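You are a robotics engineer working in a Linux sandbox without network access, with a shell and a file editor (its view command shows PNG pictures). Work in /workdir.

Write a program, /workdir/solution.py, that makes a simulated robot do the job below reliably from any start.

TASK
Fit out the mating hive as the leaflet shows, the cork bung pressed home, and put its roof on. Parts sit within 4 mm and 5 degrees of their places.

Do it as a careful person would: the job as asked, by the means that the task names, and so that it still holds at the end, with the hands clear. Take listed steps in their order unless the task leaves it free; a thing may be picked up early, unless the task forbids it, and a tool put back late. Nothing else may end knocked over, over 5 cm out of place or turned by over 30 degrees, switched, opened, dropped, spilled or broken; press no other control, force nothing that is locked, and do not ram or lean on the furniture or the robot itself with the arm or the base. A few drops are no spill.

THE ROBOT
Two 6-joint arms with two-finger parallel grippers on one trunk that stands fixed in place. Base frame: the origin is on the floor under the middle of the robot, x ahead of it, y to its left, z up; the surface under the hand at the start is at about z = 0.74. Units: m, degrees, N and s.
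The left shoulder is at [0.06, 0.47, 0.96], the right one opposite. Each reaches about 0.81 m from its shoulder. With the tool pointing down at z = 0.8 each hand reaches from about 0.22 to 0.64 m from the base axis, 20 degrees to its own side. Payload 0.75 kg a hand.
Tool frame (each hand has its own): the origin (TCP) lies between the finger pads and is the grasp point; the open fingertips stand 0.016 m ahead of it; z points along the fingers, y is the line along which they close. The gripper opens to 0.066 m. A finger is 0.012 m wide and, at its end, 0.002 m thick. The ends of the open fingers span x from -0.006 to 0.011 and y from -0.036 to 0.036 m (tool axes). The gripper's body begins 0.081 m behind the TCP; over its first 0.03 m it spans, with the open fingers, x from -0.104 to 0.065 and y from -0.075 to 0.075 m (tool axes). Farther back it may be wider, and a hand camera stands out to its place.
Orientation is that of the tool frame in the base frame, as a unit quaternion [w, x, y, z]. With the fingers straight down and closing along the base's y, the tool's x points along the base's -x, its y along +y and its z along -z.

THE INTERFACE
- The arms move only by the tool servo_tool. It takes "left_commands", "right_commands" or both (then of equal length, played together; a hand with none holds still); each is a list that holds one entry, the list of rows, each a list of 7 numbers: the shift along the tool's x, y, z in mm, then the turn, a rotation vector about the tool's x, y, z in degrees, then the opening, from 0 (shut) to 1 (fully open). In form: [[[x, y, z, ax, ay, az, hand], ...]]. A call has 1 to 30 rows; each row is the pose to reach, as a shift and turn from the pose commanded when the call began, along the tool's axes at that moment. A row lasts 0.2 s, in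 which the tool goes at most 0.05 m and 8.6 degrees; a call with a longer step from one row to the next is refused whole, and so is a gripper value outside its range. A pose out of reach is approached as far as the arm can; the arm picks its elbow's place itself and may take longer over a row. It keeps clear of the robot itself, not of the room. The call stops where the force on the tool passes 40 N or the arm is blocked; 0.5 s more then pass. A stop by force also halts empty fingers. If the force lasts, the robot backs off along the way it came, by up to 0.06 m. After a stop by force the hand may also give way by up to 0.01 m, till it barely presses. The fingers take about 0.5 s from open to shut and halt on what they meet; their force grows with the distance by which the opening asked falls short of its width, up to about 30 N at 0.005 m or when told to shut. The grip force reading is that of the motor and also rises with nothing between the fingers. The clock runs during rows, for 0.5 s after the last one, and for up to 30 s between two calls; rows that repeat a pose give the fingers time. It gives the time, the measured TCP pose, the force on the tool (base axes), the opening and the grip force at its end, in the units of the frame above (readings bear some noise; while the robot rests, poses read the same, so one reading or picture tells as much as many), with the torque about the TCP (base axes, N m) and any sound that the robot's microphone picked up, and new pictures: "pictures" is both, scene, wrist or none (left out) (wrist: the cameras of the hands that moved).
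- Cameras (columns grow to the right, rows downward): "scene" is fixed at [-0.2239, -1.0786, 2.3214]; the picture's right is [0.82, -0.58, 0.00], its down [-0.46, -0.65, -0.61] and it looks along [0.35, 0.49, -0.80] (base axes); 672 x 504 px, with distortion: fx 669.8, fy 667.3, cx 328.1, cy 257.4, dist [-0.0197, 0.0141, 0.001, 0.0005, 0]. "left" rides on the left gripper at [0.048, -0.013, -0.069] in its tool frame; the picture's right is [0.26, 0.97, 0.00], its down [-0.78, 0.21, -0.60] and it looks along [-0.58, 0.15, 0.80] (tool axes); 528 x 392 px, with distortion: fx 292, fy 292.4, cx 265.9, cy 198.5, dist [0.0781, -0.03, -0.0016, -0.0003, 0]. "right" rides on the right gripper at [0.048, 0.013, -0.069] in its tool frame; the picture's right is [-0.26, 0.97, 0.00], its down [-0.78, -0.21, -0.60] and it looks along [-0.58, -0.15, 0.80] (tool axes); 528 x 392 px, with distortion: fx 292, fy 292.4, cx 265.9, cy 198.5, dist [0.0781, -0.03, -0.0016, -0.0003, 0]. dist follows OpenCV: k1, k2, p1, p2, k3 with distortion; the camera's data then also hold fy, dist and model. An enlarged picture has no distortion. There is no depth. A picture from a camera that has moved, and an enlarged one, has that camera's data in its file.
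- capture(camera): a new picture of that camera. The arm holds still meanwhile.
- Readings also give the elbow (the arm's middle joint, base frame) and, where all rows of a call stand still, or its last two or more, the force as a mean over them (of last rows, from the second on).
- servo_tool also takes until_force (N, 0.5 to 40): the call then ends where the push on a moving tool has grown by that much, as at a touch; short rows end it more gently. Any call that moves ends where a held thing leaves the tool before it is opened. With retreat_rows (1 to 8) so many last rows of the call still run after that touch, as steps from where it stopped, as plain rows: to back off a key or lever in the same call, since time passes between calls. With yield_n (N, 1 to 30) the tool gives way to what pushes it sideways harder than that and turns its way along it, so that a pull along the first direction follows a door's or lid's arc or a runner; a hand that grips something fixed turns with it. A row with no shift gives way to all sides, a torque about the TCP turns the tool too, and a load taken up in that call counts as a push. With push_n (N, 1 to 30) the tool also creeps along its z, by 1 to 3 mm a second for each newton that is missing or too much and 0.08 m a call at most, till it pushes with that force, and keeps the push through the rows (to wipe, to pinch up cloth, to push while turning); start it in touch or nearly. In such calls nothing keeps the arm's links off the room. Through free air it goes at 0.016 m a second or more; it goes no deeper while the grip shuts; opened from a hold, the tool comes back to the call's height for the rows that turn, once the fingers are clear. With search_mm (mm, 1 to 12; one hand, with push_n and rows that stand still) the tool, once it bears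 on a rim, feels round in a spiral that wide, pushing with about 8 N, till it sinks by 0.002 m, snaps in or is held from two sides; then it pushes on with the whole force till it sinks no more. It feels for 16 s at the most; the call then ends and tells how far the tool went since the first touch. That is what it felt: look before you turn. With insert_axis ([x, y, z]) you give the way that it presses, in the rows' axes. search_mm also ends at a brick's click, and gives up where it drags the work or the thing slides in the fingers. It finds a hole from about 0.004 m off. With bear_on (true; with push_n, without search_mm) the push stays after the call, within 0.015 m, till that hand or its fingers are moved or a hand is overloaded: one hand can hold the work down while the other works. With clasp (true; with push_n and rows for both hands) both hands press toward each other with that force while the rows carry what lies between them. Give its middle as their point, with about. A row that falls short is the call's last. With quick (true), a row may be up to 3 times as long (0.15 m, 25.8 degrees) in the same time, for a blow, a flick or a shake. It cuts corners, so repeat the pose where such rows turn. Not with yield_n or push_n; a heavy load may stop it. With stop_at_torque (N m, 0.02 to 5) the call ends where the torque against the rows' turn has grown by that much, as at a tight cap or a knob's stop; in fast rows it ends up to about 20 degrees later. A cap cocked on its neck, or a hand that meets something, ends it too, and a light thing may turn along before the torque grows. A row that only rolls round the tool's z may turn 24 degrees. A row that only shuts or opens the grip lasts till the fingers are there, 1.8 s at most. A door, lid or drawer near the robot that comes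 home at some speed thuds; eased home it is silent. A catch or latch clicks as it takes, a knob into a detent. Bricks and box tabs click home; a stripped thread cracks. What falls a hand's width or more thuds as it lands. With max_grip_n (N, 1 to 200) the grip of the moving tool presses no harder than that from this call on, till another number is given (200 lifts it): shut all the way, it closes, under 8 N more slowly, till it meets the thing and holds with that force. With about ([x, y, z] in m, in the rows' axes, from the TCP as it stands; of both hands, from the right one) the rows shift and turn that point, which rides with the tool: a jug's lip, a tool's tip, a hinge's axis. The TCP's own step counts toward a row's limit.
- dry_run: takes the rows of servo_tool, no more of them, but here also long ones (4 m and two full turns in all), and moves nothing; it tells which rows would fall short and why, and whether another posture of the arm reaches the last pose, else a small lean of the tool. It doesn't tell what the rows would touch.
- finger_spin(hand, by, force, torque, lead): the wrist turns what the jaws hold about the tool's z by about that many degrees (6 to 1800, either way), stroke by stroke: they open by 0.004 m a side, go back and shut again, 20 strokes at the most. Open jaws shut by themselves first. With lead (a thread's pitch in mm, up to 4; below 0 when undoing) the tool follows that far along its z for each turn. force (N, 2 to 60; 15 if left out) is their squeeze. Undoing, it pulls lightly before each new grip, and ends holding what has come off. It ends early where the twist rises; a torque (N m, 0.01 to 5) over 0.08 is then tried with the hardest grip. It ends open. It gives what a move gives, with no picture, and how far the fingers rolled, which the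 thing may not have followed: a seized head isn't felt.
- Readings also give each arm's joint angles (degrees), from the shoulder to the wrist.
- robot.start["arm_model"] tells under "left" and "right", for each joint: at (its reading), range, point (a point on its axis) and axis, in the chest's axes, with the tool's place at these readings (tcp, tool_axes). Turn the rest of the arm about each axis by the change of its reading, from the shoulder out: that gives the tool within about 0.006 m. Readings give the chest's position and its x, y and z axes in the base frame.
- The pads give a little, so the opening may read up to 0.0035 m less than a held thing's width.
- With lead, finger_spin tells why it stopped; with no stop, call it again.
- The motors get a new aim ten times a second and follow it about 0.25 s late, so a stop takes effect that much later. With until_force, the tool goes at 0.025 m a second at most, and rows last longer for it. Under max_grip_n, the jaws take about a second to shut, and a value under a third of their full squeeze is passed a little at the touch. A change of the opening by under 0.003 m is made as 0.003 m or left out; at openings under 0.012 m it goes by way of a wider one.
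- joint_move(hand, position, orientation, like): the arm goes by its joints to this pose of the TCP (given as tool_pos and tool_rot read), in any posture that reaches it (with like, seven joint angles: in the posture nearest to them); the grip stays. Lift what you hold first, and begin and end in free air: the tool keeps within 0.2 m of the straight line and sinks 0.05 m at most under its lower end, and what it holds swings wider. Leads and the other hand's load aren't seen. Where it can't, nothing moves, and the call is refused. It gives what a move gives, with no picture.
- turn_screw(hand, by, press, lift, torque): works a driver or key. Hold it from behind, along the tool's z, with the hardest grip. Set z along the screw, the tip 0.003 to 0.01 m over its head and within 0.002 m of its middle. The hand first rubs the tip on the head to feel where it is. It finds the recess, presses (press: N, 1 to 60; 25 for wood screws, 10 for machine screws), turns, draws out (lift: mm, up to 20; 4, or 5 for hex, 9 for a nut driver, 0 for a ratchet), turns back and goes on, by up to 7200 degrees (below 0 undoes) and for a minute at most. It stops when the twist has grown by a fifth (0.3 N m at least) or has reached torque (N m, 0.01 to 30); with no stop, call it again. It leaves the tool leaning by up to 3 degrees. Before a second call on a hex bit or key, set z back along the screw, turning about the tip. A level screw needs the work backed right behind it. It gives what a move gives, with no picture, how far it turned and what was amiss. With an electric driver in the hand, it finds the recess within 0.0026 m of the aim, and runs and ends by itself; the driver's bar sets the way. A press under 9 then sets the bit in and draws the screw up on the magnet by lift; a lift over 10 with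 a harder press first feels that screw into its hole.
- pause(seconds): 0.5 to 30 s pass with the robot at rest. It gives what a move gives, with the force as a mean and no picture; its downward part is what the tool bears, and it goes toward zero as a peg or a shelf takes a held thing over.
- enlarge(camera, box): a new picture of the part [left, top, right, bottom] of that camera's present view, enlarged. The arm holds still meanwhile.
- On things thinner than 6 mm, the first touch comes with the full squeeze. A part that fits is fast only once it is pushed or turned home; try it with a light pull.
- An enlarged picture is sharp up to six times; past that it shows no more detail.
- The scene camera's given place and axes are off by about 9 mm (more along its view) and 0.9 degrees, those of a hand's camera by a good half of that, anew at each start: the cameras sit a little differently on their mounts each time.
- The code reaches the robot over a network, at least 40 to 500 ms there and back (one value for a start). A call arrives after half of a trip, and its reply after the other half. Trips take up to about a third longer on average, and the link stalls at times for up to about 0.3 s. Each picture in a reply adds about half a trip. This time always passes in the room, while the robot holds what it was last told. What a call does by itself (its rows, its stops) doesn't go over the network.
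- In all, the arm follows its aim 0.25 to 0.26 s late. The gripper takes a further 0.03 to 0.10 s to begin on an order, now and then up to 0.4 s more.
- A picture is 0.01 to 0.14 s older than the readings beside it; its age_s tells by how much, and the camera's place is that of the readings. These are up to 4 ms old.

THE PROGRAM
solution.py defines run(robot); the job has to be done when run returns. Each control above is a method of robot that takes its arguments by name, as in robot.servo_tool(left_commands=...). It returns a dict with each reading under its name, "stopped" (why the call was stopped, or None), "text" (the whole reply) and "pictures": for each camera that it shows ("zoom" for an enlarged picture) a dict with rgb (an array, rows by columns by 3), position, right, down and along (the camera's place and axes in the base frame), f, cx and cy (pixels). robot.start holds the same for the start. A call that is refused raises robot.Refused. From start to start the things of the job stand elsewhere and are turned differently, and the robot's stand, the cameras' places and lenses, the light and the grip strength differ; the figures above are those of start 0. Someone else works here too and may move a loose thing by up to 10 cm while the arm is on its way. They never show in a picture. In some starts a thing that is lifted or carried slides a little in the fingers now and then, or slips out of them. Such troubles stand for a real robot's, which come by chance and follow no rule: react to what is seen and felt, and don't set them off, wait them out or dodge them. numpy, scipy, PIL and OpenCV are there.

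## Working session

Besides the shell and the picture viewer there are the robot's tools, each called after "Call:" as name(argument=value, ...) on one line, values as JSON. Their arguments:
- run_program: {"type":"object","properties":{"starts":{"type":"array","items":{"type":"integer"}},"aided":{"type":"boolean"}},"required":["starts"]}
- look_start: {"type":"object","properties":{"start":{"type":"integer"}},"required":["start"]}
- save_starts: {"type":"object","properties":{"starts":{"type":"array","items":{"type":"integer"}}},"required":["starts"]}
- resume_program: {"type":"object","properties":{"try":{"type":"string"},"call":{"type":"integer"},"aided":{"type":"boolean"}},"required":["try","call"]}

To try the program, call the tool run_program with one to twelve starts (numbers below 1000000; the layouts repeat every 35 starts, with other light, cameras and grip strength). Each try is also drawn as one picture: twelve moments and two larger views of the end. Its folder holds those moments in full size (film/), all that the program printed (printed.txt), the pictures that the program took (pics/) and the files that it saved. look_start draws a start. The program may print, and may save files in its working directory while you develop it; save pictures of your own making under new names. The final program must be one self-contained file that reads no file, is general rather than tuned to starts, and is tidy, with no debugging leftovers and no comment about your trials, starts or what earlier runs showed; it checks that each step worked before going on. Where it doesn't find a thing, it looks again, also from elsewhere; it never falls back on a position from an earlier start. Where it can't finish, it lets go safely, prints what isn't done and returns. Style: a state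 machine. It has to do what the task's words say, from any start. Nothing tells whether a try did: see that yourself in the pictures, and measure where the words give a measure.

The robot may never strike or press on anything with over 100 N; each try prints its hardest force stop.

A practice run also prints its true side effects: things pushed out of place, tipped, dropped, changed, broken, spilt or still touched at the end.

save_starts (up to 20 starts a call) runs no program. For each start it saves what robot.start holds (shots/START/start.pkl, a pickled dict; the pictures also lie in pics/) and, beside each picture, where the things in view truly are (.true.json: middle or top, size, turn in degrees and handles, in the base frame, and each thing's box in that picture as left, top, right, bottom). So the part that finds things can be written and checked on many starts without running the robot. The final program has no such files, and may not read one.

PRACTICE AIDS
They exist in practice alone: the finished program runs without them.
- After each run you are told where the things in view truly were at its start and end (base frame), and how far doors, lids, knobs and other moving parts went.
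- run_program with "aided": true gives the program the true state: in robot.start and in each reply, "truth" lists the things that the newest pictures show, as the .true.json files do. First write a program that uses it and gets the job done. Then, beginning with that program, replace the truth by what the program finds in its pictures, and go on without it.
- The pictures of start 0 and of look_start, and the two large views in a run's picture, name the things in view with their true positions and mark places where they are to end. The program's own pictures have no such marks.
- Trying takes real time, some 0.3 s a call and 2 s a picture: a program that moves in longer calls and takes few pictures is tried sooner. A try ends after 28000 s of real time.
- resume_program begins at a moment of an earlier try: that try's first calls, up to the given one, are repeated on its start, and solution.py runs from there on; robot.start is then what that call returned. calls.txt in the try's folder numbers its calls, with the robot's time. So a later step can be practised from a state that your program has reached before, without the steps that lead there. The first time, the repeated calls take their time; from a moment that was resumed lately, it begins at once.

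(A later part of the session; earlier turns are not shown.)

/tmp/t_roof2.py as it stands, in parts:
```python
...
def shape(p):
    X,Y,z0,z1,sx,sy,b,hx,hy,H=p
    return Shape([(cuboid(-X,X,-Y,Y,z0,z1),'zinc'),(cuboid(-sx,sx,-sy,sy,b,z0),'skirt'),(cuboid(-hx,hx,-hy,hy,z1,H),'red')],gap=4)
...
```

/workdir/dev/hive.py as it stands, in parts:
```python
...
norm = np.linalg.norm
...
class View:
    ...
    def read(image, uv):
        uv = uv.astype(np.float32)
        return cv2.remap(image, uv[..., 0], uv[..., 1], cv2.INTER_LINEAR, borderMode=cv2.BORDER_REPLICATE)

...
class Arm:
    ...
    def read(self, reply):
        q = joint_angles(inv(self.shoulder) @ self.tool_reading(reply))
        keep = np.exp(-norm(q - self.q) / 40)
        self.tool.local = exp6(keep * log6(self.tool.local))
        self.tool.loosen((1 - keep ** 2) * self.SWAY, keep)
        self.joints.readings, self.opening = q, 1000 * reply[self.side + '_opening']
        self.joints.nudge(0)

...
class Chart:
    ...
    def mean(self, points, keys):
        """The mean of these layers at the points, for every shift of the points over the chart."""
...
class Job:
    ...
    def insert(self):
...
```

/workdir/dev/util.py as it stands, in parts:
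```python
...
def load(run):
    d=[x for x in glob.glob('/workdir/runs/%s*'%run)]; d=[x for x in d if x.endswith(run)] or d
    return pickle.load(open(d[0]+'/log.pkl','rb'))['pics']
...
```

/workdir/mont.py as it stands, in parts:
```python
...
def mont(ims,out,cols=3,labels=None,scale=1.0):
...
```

Call:
run_program(starts=[421,441,442,443,445,447,449,450,451,452,453,454])

```text
start 421: the program ran to its end; ended at 2094 s after 910 calls; force stops 0; side effects: none; picture: runs/031_start421/film.png
truly, at the start (base frame, m): hive box middle [0.55, -0.149, 0.805], turned 175.0 degrees; comb frame middle [0.501, 0.163, 0.814], turned -113.0 degrees; comb frame middle [0.482, 0.117, 0.814], turned -113.0 degrees; comb frame middle [0.463, 0.071, 0.814], turned -113.0 degrees; queen excluder middle [0.444, 0.025, 0.809], turned -113.0 degrees; syrup feeder middle [0.354, -0.18, 0.762], turned -180.0 degrees; feeder float middle [0.453, -0.607, 0.758], turned -138.0 degrees; feeder float middle [0.47, -0.358, 0.758], turned -96.0 degrees; entrance slide middle [0.348, -0.371, 0.744], turned 168.0 degrees; crown board middle [0.52, 0.398, 0.752], turned 60.0 degrees; queen cage middle [0.525, -0.498, 0.773], turned 161.0 degrees; hive roof middle [0.65, -0.437, 0.771], turned -86.0 degrees; cork bung middle [0.336, 0.02, 0.751], turned 8.0 degrees; frame stand middle [0.472, 0.094, 0.802], turned -113.0 degrees
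truly, at the end (base frame, m): hive box middle [0.438, -0.323, 0.805], turned 174.0 degrees; entrance slide middle [0.49, -0.259, 0.796], turned 174.0 degrees; crown board middle [0.436, -0.337, 0.877], turned 174.0 degrees; hive roof middle [0.436, -0.337, 0.892], turned -6.0 degrees; cork bung middle [0.369, -0.33, 0.876], turned -117.0 degrees; slotted block middle [0.404, -0.505, 0.757], turned -91.0 degrees
The hive is fitted out and roofed.

start 441: the program ran to its end; ended at 1689 s after 877 calls; force stops 0; side effects: none; picture: runs/031_start441/film.png
truly, at the start (base frame, m): hive box middle [0.568, -0.126, 0.805], turned -171.0 degrees; comb frame middle [0.542, 0.183, 0.814], turned -84.0 degrees; comb frame middle [0.547, 0.133, 0.814], turned -84.0 degrees; comb frame middle [0.552, 0.084, 0.814], turned -84.0 degrees; queen excluder middle [0.558, 0.034, 0.809], turned -84.0 degrees; syrup feeder middle [0.413, -0.308, 0.762], turned -90.0 degrees; feeder float middle [0.534, -0.278, 0.758], turned -46.0 degrees; feeder float middle [0.423, -0.414, 0.758], turned 150.0 degrees; entrance slide middle [0.357, -0.614, 0.744], turned 84.0 degrees; crown board middle [0.524, 0.383, 0.752], turned 149.0 degrees; queen cage middle [0.467, -0.577, 0.773], turned -126.0 degrees; hive roof middle [0.617, -0.479, 0.771], turned -110.0 degrees; cork bung middle [0.384, 0.039, 0.751], turned -132.0 degrees; frame stand middle [0.55, 0.109, 0.802], turned -84.0 degrees
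truly, at the end (base frame, m): hive box middle [0.418, -0.296, 0.805], turned -173.0 degrees; entrance slide middle [0.456, -0.222, 0.796], turned -173.0 degrees; crown board middle [0.42, -0.31, 0.877], turned -174.0 degrees; hive roof middle [0.42, -0.311, 0.892], turned -174.0 degrees; slotted block middle [0.404, -0.505, 0.757], turned -90.0 degrees
The hive is fitted out and roofed.

start 442: the program ran to its end; ended at 1570 s after 750 calls; force stops 0; side effects: none; picture: runs/031_start442/film.png
truly, at the start (base frame, m): hive box middle [0.62, -0.055, 0.805], turned 171.0 degrees; comb frame middle [0.492, 0.292, 0.814], turned -85.0 degrees; comb frame middle [0.497, 0.242, 0.814], turned -85.0 degrees; comb frame middle [0.501, 0.193, 0.814], turned -85.0 degrees; queen excluder middle [0.505, 0.143, 0.809], turned -85.0 degrees; syrup feeder middle [0.405, -0.21, 0.762], turned -90.0 degrees; feeder float middle [0.393, -0.309, 0.758], turned -133.0 degrees; feeder float middle [0.431, -0.029, 0.758], turned 83.0 degrees; entrance slide middle [0.326, -0.422, 0.744], turned -1.0 degrees; crown board middle [0.509, 0.505, 0.752], turned -65.0 degrees; queen cage middle [0.475, -0.277, 0.773], turned 92.0 degrees; hive roof middle [0.627, -0.33, 0.771], turned -74.0 degrees; cork bung middle [0.36, 0.116, 0.751], turned 73.0 degrees; frame stand middle [0.499, 0.218, 0.802], turned -85.0 degrees; slotted block middle [0.405, -0.405, 0.757], turned -90.0 degrees
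truly, at the end (base frame, m): hive box middle [0.417, -0.052, 0.805], turned 170.0 degrees; entrance slide middle [0.474, 0.008, 0.796], turned 170.0 degrees; crown board middle [0.415, -0.067, 0.877], turned 171.0 degrees; hive roof middle [0.414, -0.065, 0.892], turned -10.0 degrees; cork bung middle [0.349, -0.056, 0.876], turned -16.0 degrees; slotted block middle [0.407, -0.404, 0.757], turned -89.0 degrees
The hive is fitted out and roofed.

start 443: the program ran to its end; ended at 1848 s after 798 calls; force stops 0; side effects: none; picture: runs/031_start443/film.png
truly, at the start (base frame, m): hive box middle [0.462, -0.14, 0.805], turned 167.0 degrees; comb frame middle [0.495, 0.18, 0.814], turned -79.0 degrees; comb frame middle [0.505, 0.131, 0.814], turned -79.0 degrees; comb frame middle [0.514, 0.082, 0.814], turned -79.0 degrees; queen excluder middle [0.524, 0.033, 0.809], turned -79.0 degrees; syrup feeder middle [0.431, -0.321, 0.762], turned -85.0 degrees; feeder float middle [0.377, -0.399, 0.758], turned -31.0 degrees; feeder float middle [0.47, -0.4, 0.758], turned -90.0 degrees; entrance slide middle [0.403, -0.581, 0.744], turned 70.0 degrees; crown board middle [0.513, 0.366, 0.752], turned -18.0 degrees; queen cage middle [0.314, -0.54, 0.773], turned 165.0 degrees; hive roof middle [0.62, -0.434, 0.771], turned 79.0 degrees; cork bung middle [0.309, -0.382, 0.751], turned -135.0 degrees; frame stand middle [0.509, 0.107, 0.802], turned -79.0 degrees; slotted block middle [0.441, -0.508, 0.757], turned -93.0 degrees
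truly, at the end (base frame, m): hive box middle [0.436, -0.266, 0.805], turned 167.0 degrees; entrance slide middle [0.496, -0.209, 0.796], turned 167.0 degrees; crown board middle [0.433, -0.282, 0.877], turned 167.0 degrees; hive roof middle [0.434, -0.282, 0.892], turned 167.0 degrees; slotted block middle [0.441, -0.508, 0.757], turned -93.0 degrees
The hive is fitted out and roofed.

start 445: the program ran to its end; ended at 1714 s after 928 calls; force stops 0; side effects: none; picture: runs/031_start445/film.png
truly, at the start (base frame, m): hive box middle [0.547, -0.16, 0.805], turned -85.0 degrees; comb frame middle [0.457, 0.169, 0.814], turned -82.0 degrees; comb frame middle [0.464, 0.119, 0.814], turned -82.0 degrees; comb frame middle [0.471, 0.07, 0.814], turned -82.0 degrees; queen excluder middle [0.478, 0.02, 0.809], turned -82.0 degrees; syrup feeder middle [0.456, -0.338, 0.762], turned -74.0 degrees; feeder float middle [0.304, -0.363, 0.758], turned -57.0 degrees; feeder float middle [0.37, -0.138, 0.758], turned -141.0 degrees; entrance slide middle [0.418, -0.463, 0.744], turned -160.0 degrees; crown board middle [0.478, 0.353, 0.752], turned 23.0 degrees; queen cage middle [0.321, -0.64, 0.773], turned -58.0 degrees; hive roof middle [0.639, -0.48, 0.771], turned -80.0 degrees; frame stand middle [0.467, 0.094, 0.802], turned -82.0 degrees; slotted block middle [0.405, -0.555, 0.757], turned -90.0 degrees
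truly, at the end (base frame, m): hive box middle [0.512, -0.155, 0.805], turned -84.0 degrees; entrance slide middle [0.439, -0.116, 0.796], turned -84.0 degrees; crown board middle [0.527, -0.153, 0.877], turned -84.0 degrees; hive roof middle [0.527, -0.154, 0.892], turned 96.0 degrees; slotted block middle [0.404, -0.555, 0.757], turned -90.0 degrees
The hive is fitted out and roofed.

start 447: the program ran to its end; ended at 1596 s after 744 calls; force stops 0; side effects: none; picture: runs/031_start447/film.png
truly, at the start (base frame, m): hive box middle [0.525, 0.034, 0.805], turned -4.0 degrees; comb frame middle [0.383, 0.33, 0.814], turned -76.0 degrees; comb frame middle [0.395, 0.281, 0.814], turned -76.0 degrees; comb frame middle [0.407, 0.233, 0.814], turned -76.0 degrees; queen excluder middle [0.419, 0.184, 0.809], turned -76.0 degrees; syrup feeder middle [0.345, -0.156, 0.762], turned -12.0 degrees; feeder float middle [0.351, -0.469, 0.758], turned 18.0 degrees; feeder float middle [0.439, -0.203, 0.758], turned -164.0 degrees; entrance slide middle [0.323, -0.384, 0.744], turned -179.0 degrees; crown board middle [0.497, 0.511, 0.752], turned 26.0 degrees; queen cage middle [0.337, -0.256, 0.773], turned -18.0 degrees; hive roof middle [0.613, -0.32, 0.771], turned -62.0 degrees; cork bung middle [0.588, 0.184, 0.751], turned 117.0 degrees; frame stand middle [0.401, 0.257, 0.802], turned -76.0 degrees; slotted block middle [0.405, -0.355, 0.757], turned -90.0 degrees
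truly, at the end (base frame, m): hive box middle [0.421, -0.058, 0.805], turned -5.0 degrees; crown board middle [0.423, -0.044, 0.877], turned -5.0 degrees; hive roof middle [0.423, -0.043, 0.892], turned -5.0 degrees; cork bung middle [0.49, -0.05, 0.876], turned 156.0 degrees; slotted block middle [0.41, -0.355, 0.757], turned -91.0 degrees
The hive is fitted out and roofed.

start 449: the program ran to its end; ended at 1223 s after 691 calls; force stops 0; side effects: none; picture: runs/031_start449/film.png
truly, at the start (base frame, m): hive box middle [0.453, -0.156, 0.805], turned 20.0 degrees; comb frame middle [0.397, 0.174, 0.814], turned -91.0 degrees; comb frame middle [0.396, 0.124, 0.814], turned -91.0 degrees; comb frame middle [0.395, 0.074, 0.814], turned -91.0 degrees; queen excluder middle [0.394, 0.024, 0.809], turned -91.0 degrees; syrup feeder middle [0.4, -0.318, 0.762], turned 88.0 degrees; feeder float middle [0.37, -0.61, 0.758], turned 21.0 degrees; feeder float middle [0.409, -0.408, 0.758], turned -101.0 degrees; entrance slide middle [0.325, -0.421, 0.744], turned 170.0 degrees; crown board middle [0.467, 0.372, 0.752], turned 8.0 degrees; queen cage middle [0.321, -0.547, 0.773], turned 35.0 degrees; hive roof middle [0.606, -0.464, 0.771], turned -67.0 degrees; cork bung middle [0.623, -0.128, 0.751], turned -5.0 degrees; frame stand middle [0.396, 0.099, 0.802], turned -91.0 degrees; slotted block middle [0.405, -0.505, 0.757], turned -90.0 degrees
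truly, at the end (base frame, m): hive box middle [0.453, -0.113, 0.805], turned 21.0 degrees; comb frame middle [0.375, -0.128, 0.814], turned -159.0 degrees; syrup feeder middle [0.511, -0.075, 0.84], turned 21.0 degrees; entrance slide middle [0.436, -0.193, 0.796], turned 21.0 degrees; crown board middle [0.448, -0.1, 0.877], turned 21.0 degrees; hive roof middle [0.447, -0.099, 0.892], turned -159.0 degrees; cork bung middle [0.512, -0.076, 0.876], turned -72.0 degrees; slotted block middle [0.405, -0.505, 0.757], turned -89.0 degrees
The hive is fitted out and roofed.

start 450: the program ran to its end; ended at 1617 s after 805 calls; force stops 0; side effects: none; picture: runs/031_start450/film.png
truly, at the start (base frame, m): hive box middle [0.515, -0.112, 0.805], turned -86.0 degrees; comb frame middle [0.525, 0.211, 0.814], turned -81.0 degrees; comb frame middle [0.533, 0.162, 0.814], turned -81.0 degrees; comb frame middle [0.54, 0.112, 0.814], turned -81.0 degrees; queen excluder middle [0.548, 0.063, 0.809], turned -81.0 degrees; syrup feeder middle [0.461, -0.341, 0.762], turned 74.0 degrees; feeder float middle [0.707, -0.314, 0.758], turned 174.0 degrees; feeder float middle [0.357, -0.308, 0.758], turned 11.0 degrees; entrance slide middle [0.384, -0.626, 0.744], turned 107.0 degrees; crown board middle [0.442, 0.454, 0.752], turned 110.0 degrees; queen cage middle [0.338, -0.401, 0.773], turned -145.0 degrees; hive roof middle [0.636, -0.529, 0.771], turned 6.0 degrees; cork bung middle [0.387, -0.114, 0.751], turned -1.0 degrees; frame stand middle [0.536, 0.137, 0.802], turned -81.0 degrees
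truly, at the end (base frame, m): hive box middle [0.422, -0.123, 0.805], turned -87.0 degrees; comb frame middle [0.433, -0.043, 0.814], turned 93.0 degrees; syrup feeder middle [0.44, -0.19, 0.84], turned -87.0 degrees; feeder float middle [0.413, -0.192, 0.84], turned -61.0 degrees; entrance slide middle [0.351, -0.082, 0.796], turned -87.0 degrees; crown board middle [0.437, -0.122, 0.877], turned -87.0 degrees; queen cage middle [0.434, -0.06, 0.854], turned -109.0 degrees; hive roof middle [0.436, -0.122, 0.892], turned 93.0 degrees; slotted block middle [0.406, -0.505, 0.757], turned -90.0 degrees
The hive is fitted out and roofed.

start 451: the program ran to its end; ended at 1389 s after 746 calls; force stops 0; side effects: none; picture: runs/031_start451/film.png
truly, at the start (base frame, m): hive box middle [0.494, -0.075, 0.805], turned -149.0 degrees; comb frame middle [0.448, 0.244, 0.814], turned -90.0 degrees; comb frame middle [0.448, 0.194, 0.814], turned -90.0 degrees; comb frame middle [0.448, 0.144, 0.814], turned -90.0 degrees; queen excluder middle [0.448, 0.094, 0.809], turned -90.0 degrees; syrup feeder middle [0.351, -0.264, 0.762], turned 75.0 degrees; feeder float middle [0.354, -0.352, 0.758], turned 172.0 degrees; feeder float middle [0.297, -0.102, 0.758], turned -66.0 degrees; entrance slide middle [0.326, -0.572, 0.744], turned -67.0 degrees; crown board middle [0.493, 0.367, 0.752], turned -169.0 degrees; queen cage middle [0.542, -0.52, 0.773], turned 109.0 degrees; hive roof middle [0.541, -0.354, 0.771], turned -92.0 degrees; cork bung middle [0.308, -0.174, 0.751], turned -112.0 degrees; frame stand middle [0.448, 0.169, 0.802], turned -90.0 degrees
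truly, at the end (base frame, m): hive box middle [0.421, -0.129, 0.805], turned -149.0 degrees; entrance slide middle [0.424, -0.046, 0.796], turned -149.0 degrees; crown board middle [0.428, -0.143, 0.877], turned -149.0 degrees; queen cage middle [0.481, -0.11, 0.854], turned 95.0 degrees; hive roof middle [0.429, -0.141, 0.892], turned -148.0 degrees; cork bung middle [0.371, -0.178, 0.876], turned 55.0 degrees; slotted block middle [0.355, -0.455, 0.757], turned -90.0 degrees
The hive is fitted out and roofed.

start 452: the program ran to its end; ended at 1573 s after 783 calls; force stops 0; side effects: none; picture: runs/031_start452/film.png
truly, at the start (base frame, m): hive box middle [0.657, -0.236, 0.805], turned -174.0 degrees; comb frame middle [0.495, 0.117, 0.814], turned -70.0 degrees; comb frame middle [0.512, 0.069, 0.814], turned -70.0 degrees; comb frame middle [0.528, 0.022, 0.814], turned -70.0 degrees; queen excluder middle [0.545, -0.025, 0.809], turned -70.0 degrees; syrup feeder middle [0.406, -0.271, 0.762], turned -6.0 degrees; feeder float middle [0.301, -0.321, 0.758], turned -103.0 degrees; feeder float middle [0.378, -0.44, 0.758], turned 42.0 degrees; entrance slide middle [0.289, -0.537, 0.744], turned -4.0 degrees; crown board middle [0.43, 0.341, 0.752], turned -129.0 degrees; queen cage middle [0.381, -0.723, 0.773], turned 175.0 degrees; hive roof middle [0.573, -0.481, 0.771], turned -82.0 degrees; cork bung middle [0.299, -0.22, 0.751], turned 134.0 degrees; frame stand middle [0.52, 0.046, 0.802], turned -70.0 degrees
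truly, at the end (base frame, m): hive box middle [0.467, -0.243, 0.805], turned -172.0 degrees; entrance slide middle [0.503, -0.168, 0.796], turned -172.0 degrees; crown board middle [0.469, -0.257, 0.877], turned -172.0 degrees; hive roof middle [0.47, -0.256, 0.892], turned -172.0 degrees; slotted block middle [0.356, -0.605, 0.757], turned -90.0 degrees
The hive is fitted out and roofed.

start 453: the program ran to its end; ended at 1583 s after 861 calls; force stops 0; side effects: none; picture: runs/031_start453/film.png
truly, at the start (base frame, m): hive box middle [0.405, 0.025, 0.805], turned -89.0 degrees; comb frame middle [0.395, 0.335, 0.814], turned -79.0 degrees; comb frame middle [0.404, 0.286, 0.814], turned -79.0 degrees; comb frame middle [0.413, 0.237, 0.814], turned -79.0 degrees; queen excluder middle [0.423, 0.188, 0.809], turned -79.0 degrees; syrup feeder middle [0.356, -0.173, 0.762], turned -70.0 degrees; feeder float middle [0.377, -0.266, 0.758], turned 172.0 degrees; feeder float middle [0.535, 0.002, 0.758], turned 21.0 degrees; entrance slide middle [0.506, -0.154, 0.744], turned 127.0 degrees; crown board middle [0.489, 0.506, 0.752], turned 14.0 degrees; queen cage middle [0.56, -0.071, 0.773], turned -127.0 degrees; hive roof middle [0.6, -0.334, 0.771], turned 97.0 degrees; cork bung middle [0.288, 0.199, 0.751], turned -70.0 degrees; frame stand middle [0.409, 0.261, 0.802], turned -79.0 degrees; slotted block middle [0.355, -0.355, 0.757], turned -90.0 degrees
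truly, at the end (base frame, m): hive box middle [0.365, -0.003, 0.805], turned -90.0 degrees; entrance slide middle [0.296, 0.043, 0.796], turned -90.0 degrees; crown board middle [0.38, -0.003, 0.877], turned -89.0 degrees; hive roof middle [0.379, -0.002, 0.892], turned 91.0 degrees; cork bung middle [0.38, -0.07, 0.876], turned 144.0 degrees; slotted block middle [0.355, -0.355, 0.757], turned -90.0 degrees
The hive is fitted out and roofed.

start 454: the program ran to its end; ended at 1658 s after 772 calls; force stops 0; side effects: none; picture: runs/031_start454/film.png
truly, at the start (base frame, m): hive box middle [0.508, -0.064, 0.805], turned -88.0 degrees; comb frame middle [0.475, 0.254, 0.814], turned -123.0 degrees; comb frame middle [0.448, 0.212, 0.814], turned -123.0 degrees; comb frame middle [0.421, 0.17, 0.814], turned -123.0 degrees; queen excluder middle [0.394, 0.128, 0.809], turned -123.0 degrees; syrup feeder middle [0.43, -0.264, 0.762], turned -70.0 degrees; feeder float middle [0.329, -0.33, 0.758], turned -177.0 degrees; feeder float middle [0.368, 0.016, 0.758], turned -57.0 degrees; entrance slide middle [0.44, -0.357, 0.744], turned -99.0 degrees; crown board middle [0.524, 0.448, 0.752], turned -134.0 degrees; queen cage middle [0.383, -0.551, 0.773], turned 104.0 degrees; hive roof middle [0.632, -0.335, 0.771], turned 3.0 degrees; cork bung middle [0.664, -0.175, 0.751], turned -143.0 degrees; frame stand middle [0.434, 0.191, 0.802], turned -123.0 degrees; slotted block middle [0.405, -0.455, 0.757], turned -90.0 degrees
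truly, at the end (base frame, m): hive box middle [0.406, -0.062, 0.805], turned -89.0 degrees; comb frame middle [0.419, 0.016, 0.814], turned -89.0 degrees; syrup feeder middle [0.423, -0.13, 0.84], turned -89.0 degrees; feeder float middle [0.395, -0.131, 0.84], turned -71.0 degrees; entrance slide middle [0.336, -0.019, 0.796], turned -89.0 degrees; crown board middle [0.421, -0.062, 0.877], turned -89.0 degrees; hive roof middle [0.421, -0.063, 0.892], turned 91.0 degrees; slotted block middle [0.405, -0.455, 0.757], turned -90.0 degrees
The hive is fitted out and roofed.
```

```bash
cd /workdir
cat > /tmp/end031.txt <<'E'
421: hive box middle [0.438, -0.323, 0.805], turned 174.0 degrees; entrance slide middle [0.49, -0.259, 0.796], turned 174.0 degrees; crown board middle [0.436, -0.337, 0.877], turned 174.0 degrees; hive roof middle [0.436, -0.337, 0.892], turned -6.0 degrees; cork bung middle [0.369, -0.33, 0.876], turned -117.0 degrees
441: hive box middle [0.418, -0.296, 0.805], turned -173.0 degrees; entrance slide middle [0.456, -0.222, 0.796], turned -173.0 degrees; crown board middle [0.42, -0.31, 0.877], turned -174.0 degrees; hive roof middle [0.42, -0.311, 0.892], turned -174.0 degrees
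442: hive box middle [0.417, -0.052, 0.805], turned 170.0 degrees; entrance slide middle [0.474, 0.008, 0.796], turned 170.0 degrees; crown board middle [0.415, -0.067, 0.877], turned 171.0 degrees; hive roof middle [0.414, -0.065, 0.892], turned -10.0 degrees; cork bung middle [0.349, -0.056, 0.876], turned -16.0 degrees
443: hive box middle [0.436, -0.266, 0.805], turned 167.0 degrees; entrance slide middle [0.496, -0.209, 0.796], turned 167.0 degrees; crown board middle [0.433, -0.282, 0.877], turned 167.0 degrees; hive roof middle [0.434, -0.282, 0.892], turned 167.0 degrees
445: hive box middle [0.512, -0.155, 0.805], turned -84.0 degrees; entrance slide middle [0.439, -0.116, 0.796], turned -84.0 degrees; crown board middle [0.527, -0.153, 0.877], turned -84.0 degrees; hive roof middle [0.527, -0.154, 0.892], turned 96.0 degrees
447: hive box middle [0.421, -0.058, 0.805], turned -5.0 degrees; crown board middle [0.423, -0.044, 0.877], turned -5.0 degrees; hive roof middle [0.423, -0.043, 0.892], turned -5.0 degrees; cork bung middle [0.49, -0.05, 0.876], turned 156.0 degrees
449: hive box middle [0.453, -0.113, 0.805], turned 21.0 degrees; comb frame middle [0.375, -0.128, 0.814], turned -159.0 degrees; syrup feeder middle [0.511, -0.075, 0.84], turned 21.0 degrees; entrance slide middle [0.436, -0.193, 0.796], turned 21.0 degrees; crown board middle [0.448, -0.1, 0.877], turned 21.0 degrees; hive roof middle [0.447, -0.099, 0.892], turned -159.0 degrees; cork bung middle [0.512, -0.076, 0.876], turned -72.0 degrees
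450: hive box middle [0.422, -0.123, 0.805], turned -87.0 degrees; comb frame middle [0.433, -0.043, 0.814], turned 93.0 degrees; syrup feeder middle [0.44, -0.19, 0.84], turned -87.0 degrees; feeder float middle [0.413, -0.192, 0.84], turned -61.0 degrees; entrance slide middle [0.351, -0.082, 0.796], turned -87.0 degrees; crown board middle [0.437, -0.122, 0.877], turned -87.0 degrees; queen cage middle [0.434, -0.06, 0.854], turned -109.0 degrees; hive roof middle [0.436, -0.122, 0.892], turned 93.0 degrees
451: hive box middle [0.421, -0.129, 0.805], turned -149.0 degrees; entrance slide middle [0.424, -0.046, 0.796], turned -149.0 degrees; crown board middle [0.428, -0.143, 0.877], turned -149.0 degrees; queen cage middle [0.481, -0.11, 0.854], turned 95.0 degrees; hive roof middle [0.429, -0.141, 0.892], turned -148.0 degrees; cork bung middle [0.371, -0.178, 0.876], turned 55.0 degrees
452: hive box middle [0.467, -0.243, 0.805], turned -172.0 degrees; entrance slide middle [0.503, -0.168, 0.796], turned -172.0 degrees; crown board middle [0.469, -0.257, 0.877], turned -172.0 degrees; hive roof middle [0.47, -0.256, 0.892], turned -172.0 degrees
453: hive box middle [0.365, -0.003, 0.805], turned -90.0 degrees; entrance slide middle [0.296, 0.043, 0.796], turned -90.0 degrees; crown board middle [0.38, -0.003, 0.877], turned -89.0 degrees; hive roof middle [0.379, -0.002, 0.892], turned 91.0 degrees; cork bung middle [0.38, -0.07, 0.876], turned 144.0 degrees
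454: hive box middle [0.406, -0.062, 0.805], turned -89.0 degrees; comb frame middle [0.419, 0.016, 0.814], turned -89.0 degrees; syrup feeder middle [0.423, -0.13, 0.84], turned -89.0 degrees; feeder float middle [0.395, -0.131, 0.84], turned -71.0 degrees; entrance slide middle [0.336, -0.019, 0.796], turned -89.0 degrees; crown board middle [0.421, -0.062, 0.877], turned -89.0 degrees; hive roof middle [0.421, -0.063, 0.892], turned 91.0 degrees
E
python3 dev/endcheck.py /tmp/end031.txt; ls runs/031_start421; ls runs/031_start421/pics | wc -l; ls runs/031_start421/pics | tail -8; ls runs/031_start421/film; tail -30 runs/031_start421/calls.txt | cut -c1-220; cat mont.py
```

```text
421 slide 1.1/0, board 1.0/0, roof 1.0/0, bung 1.0/0
441 slide 1.9/0, board 0.9/1, roof 0.2/1
442 slide 1.2/0, board 0.6/1, roof 1.8/0, bung 1.5/0
443 slide 1.2/0, board 1.4/0, roof 2.0/0
445 slide 1.5/0, board 0.4/0, roof 0.6/0
447 board 1.2/0, roof 0.7/0, bung 1.2/0
449 frame 1.3/0, feeder 0.4/0, slide 0.8/0, board 1.1/0, roof 0.6/0, bung 1.8/0
450 frame 0.4/0, feeder 0.6/0, float 0.9/0, slide 0.8/0, board 0.2/0, cage 0.4/0, roof 1.0/0
451 slide 1.6/0, board 1.4/0, cage 0.9/0, roof 0.9/1, bung 1.4/0
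452 slide 1.7/0, board 0.9/0, roof 2.1/0
453 slide 1.4/0, board 0.0/1, roof 1.4/1, bung 0.6/0
454 frame 1.4/0, feeder 1.1/0, float 1.4/0, slide 1.5/0, board 0.3/0, roof 1.3/0
calls.txt
film
film.png
pics
printed.txt
solution.py
490
958_zoom.json
958_zoom.png
959_right.json
959_right.png
966_right.json
966_right.png
967_zoom.json
967_zoom.png
00_0s.png
01_50s.png
02_117s.png
03_177s.png
04_278s.png
05_432s.png
06_728s.png
07_1001s.png
08_1261s.png
09_1476s.png
10_1820s.png
11_2094s.png
881 2041.9 s servo_tool
882 2043.4 s servo_tool
883 2044.9 s servo_tool
884 2046.8 s servo_tool
885 2048.2 s pause
886 2048.6 s enlarge
887 2050.3 s capture
888 2052.6 s servo_tool
889 2054.2 s servo_tool
890 2055.7 s servo_tool
891 2057.1 s pause
892 2057.4 s enlarge
893 2058.8 s capture
894 2060.8 s servo_tool
895 2062.3 s servo_tool
896 2063.8 s servo_tool
897 2065.7 s servo_tool
898 2067.1 s pause
899 2067.5 s enlarge
900 2069.2 s capture
901 2071.5 s servo_tool
902 2072.8 s servo_tool
903 2074.9 s servo_tool
904 2076.8 s servo_tool
905 2078.6 s servo_tool
906 2080.0 s pause
907 2080.3 s capture
908 2081.5 s enlarge
909 2089.5 s servo_tool
910 2093.7 s servo_tool
import sys, cv2, numpy as np
def mont(ims,out,cols=3,labels=None,scale=1.0):
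    ims=[cv2.imread(i) if isinstance(i,str) else i for i in ims]
    if scale!=1: ims=[cv2.resize(i,None,fx=scale,fy=scale,interpolation=cv2.INTER_AREA if scale<1 else cv2.INTER_CUBIC) for i in ims]
    w=max(i.shape[1] for i in ims); h=max(i.shape[0] for i in ims); cols=min(cols,len(ims)); rows=(len(ims)+cols-1)//cols
    W=np.zeros((rows*h,cols*w,3),np.uint8)
    for k,i in enumerate(ims):
        y,x=k//cols*h,k%cols*w
        W[y:y+i.shape[0],x:x+i.shape[1]]=i
        cv2.putText(W,str(labels[k] if labels else k),(x+4,y+16),0,0.55,(0,255,255),2)
    cv2.imwrite(out,W)
if __name__=='__main__':
    import os
    mont(sys.argv[4:],sys.argv[1],int(sys.argv[2]),[os.path.basename(f)[:-4] for f in sys.argv[4:]],float(sys.argv[3]))
```

```bash
cd /workdir; cat > dev/inside.py <<'E'
import re, sys, glob, json, numpy as np, cv2
sys.path.insert(0,'/workdir'); from mont import mont
run, ends = sys.argv[1], sys.argv[2]
A,B,C,names=[],[],[],[]
for line in open(ends):
    start, rest = line.split(':',1)
    n,p,a = re.findall(r'([a-z ]+) middle (\[[^]]*\]), turned (-?[\d.]+)', rest)[0]
    c,s=np.cos(np.radians(float(a))),np.sin(np.radians(float(a))); R=np.array([[c,-s,0],[s,c,0],[0,0,1]]); o=1000*np.array(eval(p))*(1,1,0)+R@(0,15,0)+(0,0,740)
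    best={}
    for f in sorted(glob.glob(f'runs/{run}_start{start}/pics/*.json'), key=lambda f:int(f.split('/')[-1].split('_')[0])):
        if 'scene' in f: continue
        j=json.load(open(f)); im=None
        def px(P):
            d=(np.array(P,float)@R.T+o)-1000*np.array(j['position']); z=d@j['along']
            return np.c_[j['f']*(d@j['right'])/z+j['cx'], j['f']*(d@j['down'])/z+j['cy']], z
        im=cv2.imread(f[:-4]+'png'); H,W=im.shape[:2]; hsv=cv2.cvtColor(im,cv2.COLOR_BGR2HSV)
        def has(P,test,r=5):
            u,z=px([P])
            if z[0]<30 or not(0<=u[0,0]<W and 0<=u[0,1]<H): return False
            k=int(r*j['f']/z[0])+1; x,y=u[0].astype(int); return test(hsv[max(y-k,0):y+k,max(x-k,0):x+k].reshape(-1,3).astype(int)).mean()>0.15
        red=lambda h:((h[:,0]<7)|(h[:,0]>172))&(h[:,1]>110)&(h[:,2]>60)
        white=lambda h:(h[:,1]<70)&(h[:,2]>90)
        wood=lambda h:(h[:,0]>8)&(h[:,0]<30)&(h[:,1]>35)&(h[:,2]>90)
        orange=lambda h:(h[:,0]>5)&(h[:,0]<22)&(h[:,1]>140)&(h[:,2]>100)
        yellow=lambda h:(h[:,0]>19)&(h[:,0]<36)&(h[:,1]>130)&(h[:,2]>70)
        def crop(P):
            u,z=px(P); lo=np.clip(u.min(0)-10,0,(W,H)).astype(int); hi=np.clip(u.max(0)+10,0,(W,H)).astype(int); c=im[lo[1]:hi[1],lo[0]:hi[0]]
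            k=min(440/c.shape[1],330/c.shape[0]); return cv2.resize(c,None,fx=k,fy=k,interpolation=cv2.INTER_CUBIC)
        top=[(x,y,z) for x in(-110,110) for y in(-80,72) for z in (110,150)]
        if all(has((23,y,123.4),red) for y in(-45,45)) and has((67.5,0,121),white) and all(has((67.5,y,117),wood) for y in(-27.6,27.6)) and all(has((x,y,123.4),wood,3) for x in(-11,-45,-79) for y in(-30,30)) and not has((0,0,148),red,3): best['a']=(crop(top),f)
        if has((-62,0,147.6),orange) and has((67.5,0,146.6),wood) and has((0,0,148),red): best['b']=(crop(top),f)
        if has((-45,-85,96),yellow) and has((-45,-73,45),yellow) and (np.array(j['position'])*1000-o)@R[:,1]<-100: best['c']=(crop([(x,y,z) for x in(-100,10) for y in(-100,-70) for z in (0,125)]),f)
    for L,k in((A,'a'),(B,'b'),(C,'c')): L.append((best[k][0],start+' '+best[k][1].split('/')[-1][:-5]) if k in best else (np.zeros((50,200,3),np.uint8),start+' none'))
for L,k in((A,'a'),(B,'b'),(C,'c')): mont([i for i,_ in L],f'pics/in_{k}.png',4,[n for _,n in L])
E
python3 dev/inside.py 031 /tmp/end031.txt; python3 - <<'E'
import sys,glob; sys.path.insert(0,'/workdir'); from mont import mont
ds=sorted(glob.glob('/workdir/runs/031_*'))
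mont([sorted(glob.glob(d+'/film/*'))[-1] for d in ds],'/workdir/pics/in_end.png',4,[d[-3:] for d in ds],0.7)
E
```

```text
(no output)
```

View /workdir/pics/in_a.png

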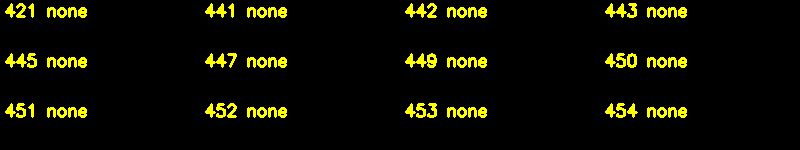

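View /workdir/pics/in_b.png

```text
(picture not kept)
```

View /workdir/pics/in_c.png

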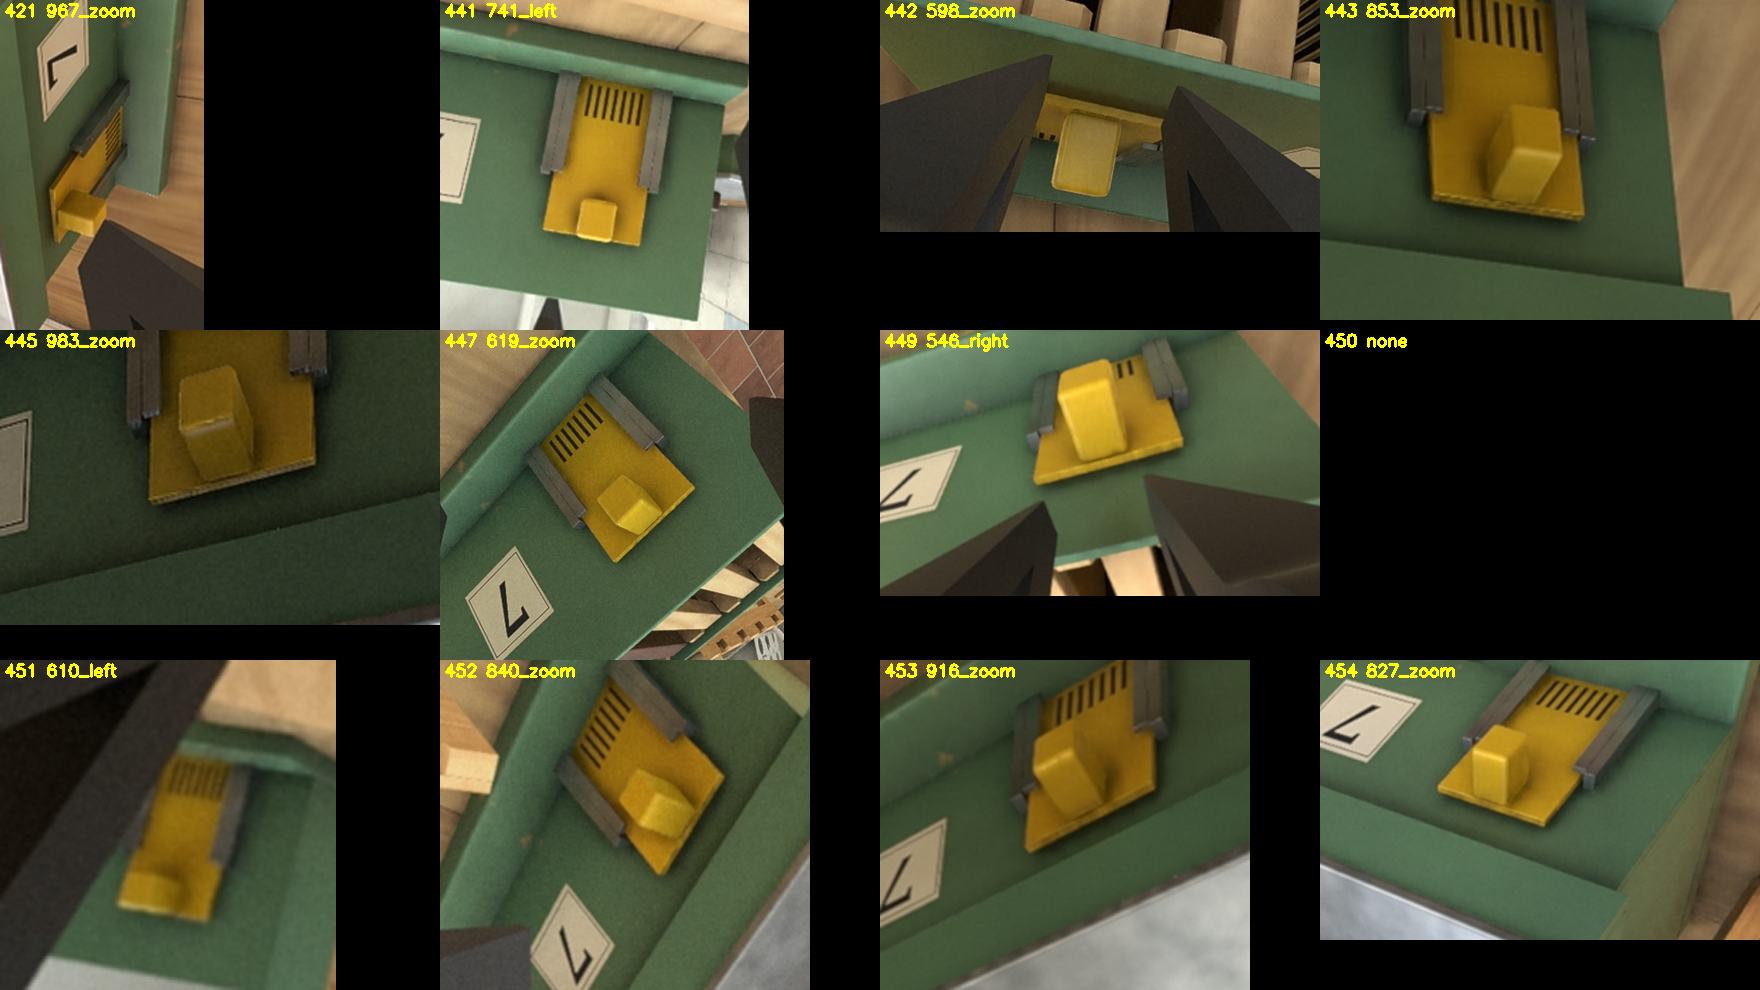

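View /workdir/pics/in_end.png

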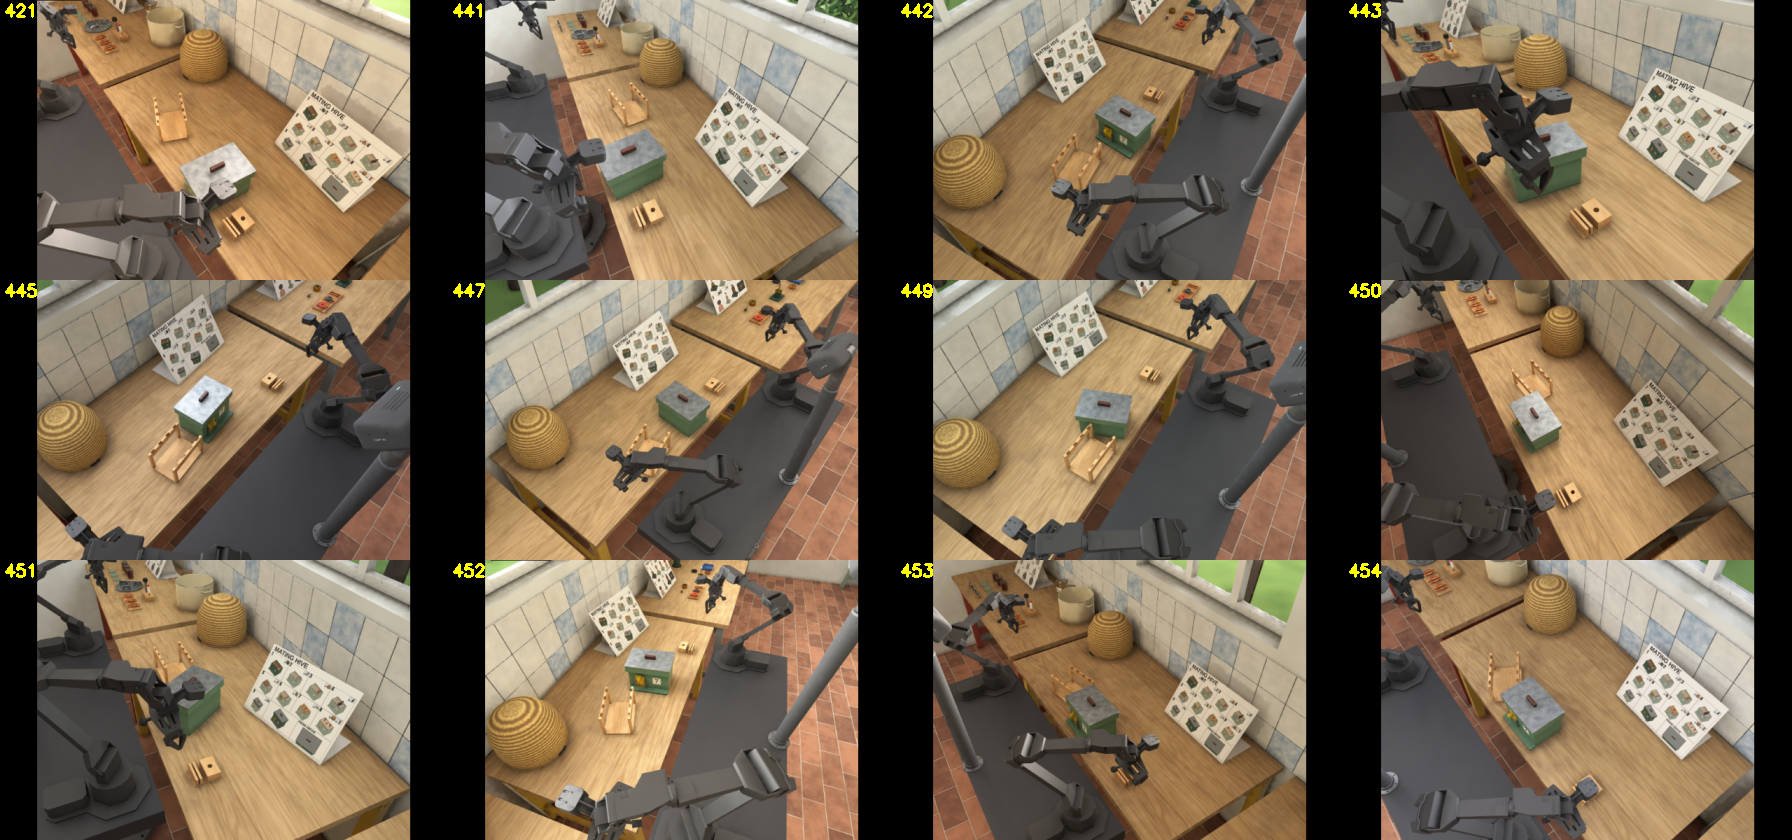

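```bash
cd /workdir; python3 - <<'E'
s=open('dev/inside.py').read()
a=s.index("        if all(has((23,y"); b=s.index("        if has((-45,-85,96)")
s=s[:a]+'''        def inview(P):
            u,z=px(P); return (z>30).all() and (u>0).all() and (u<(W,H)).all()
        def share(P,test):
            u,z=px(P)
            if not (z>30).all(): return 0
            m=np.zeros((H,W),np.uint8); cv2.fillConvexPoly(m,cv2.convexHull(np.clip(u,-3000,3000).astype(np.int32)),1)
            return test(hsv[m>0].astype(int)).mean() if m.any() else 0
        rect=lambda x0,x1,y0,y1,z:[(x0,y0,z),(x1,y0,z),(x1,y1,z),(x0,y1,z)]
        red=lambda h:((h[:,0]<9)|(h[:,0]>168))&(h[:,1]>90)&(h[:,2]>30)
        steep=((np.array(j['position'])*1000-o-(0,0,125))/np.linalg.norm(np.array(j['position'])*1000-o-(0,0,125)))[2]
        dark=lambda h:(h[:,1]<70)&(h[:,2]<75)
        if steep>0.45 and inview([(-79,0,123),(80,-28,120),(80,28,120)]):
            open_=share(rect(10,36,-60,60,123),red)>0.15 and share(rect(42,93,-54,54,121),white)>0.25
            fr=min(share(rect(x-12,x+12,-45,45,123),wood) for x in (-11,-45,-79))
            if open_ and fr>0.3: cand.setdefault('a',[]).append((crop(top),f,share(rect(-100,100,-60,60,123),dark)))
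        if steep>0.25 and inview([(-62,0,147),(67.5,0,146)]) and share(rect(-80,-44,-18,18,143),orange)>0.12 and share(rect(-15,15,-25,25,145),red)>0.15 and share(rect(40,95,-50,50,131),wood)>0.6:
            cand.setdefault('b',[]).append((crop(top),f,share(rect(-100,100,-60,60,131),dark)))
'''+s[b:]
s=s.replace("    best={}\n","    best={}; cand={}\n")
s=s.replace("    for L,k in((A,'a'),(B,'b'),(C,'c')): L.append","    for k,v in cand.items(): best[k]=min(v[-int(sys.argv[3]):],key=lambda c:c[2])\n    for L,k in((A,'a'),(B,'b'),(C,'c')): L.append")
open('dev/inside.py','w').write(s)
E
python3 dev/inside.py 031 /tmp/end031.txt 2
```

```text
(no output)
```

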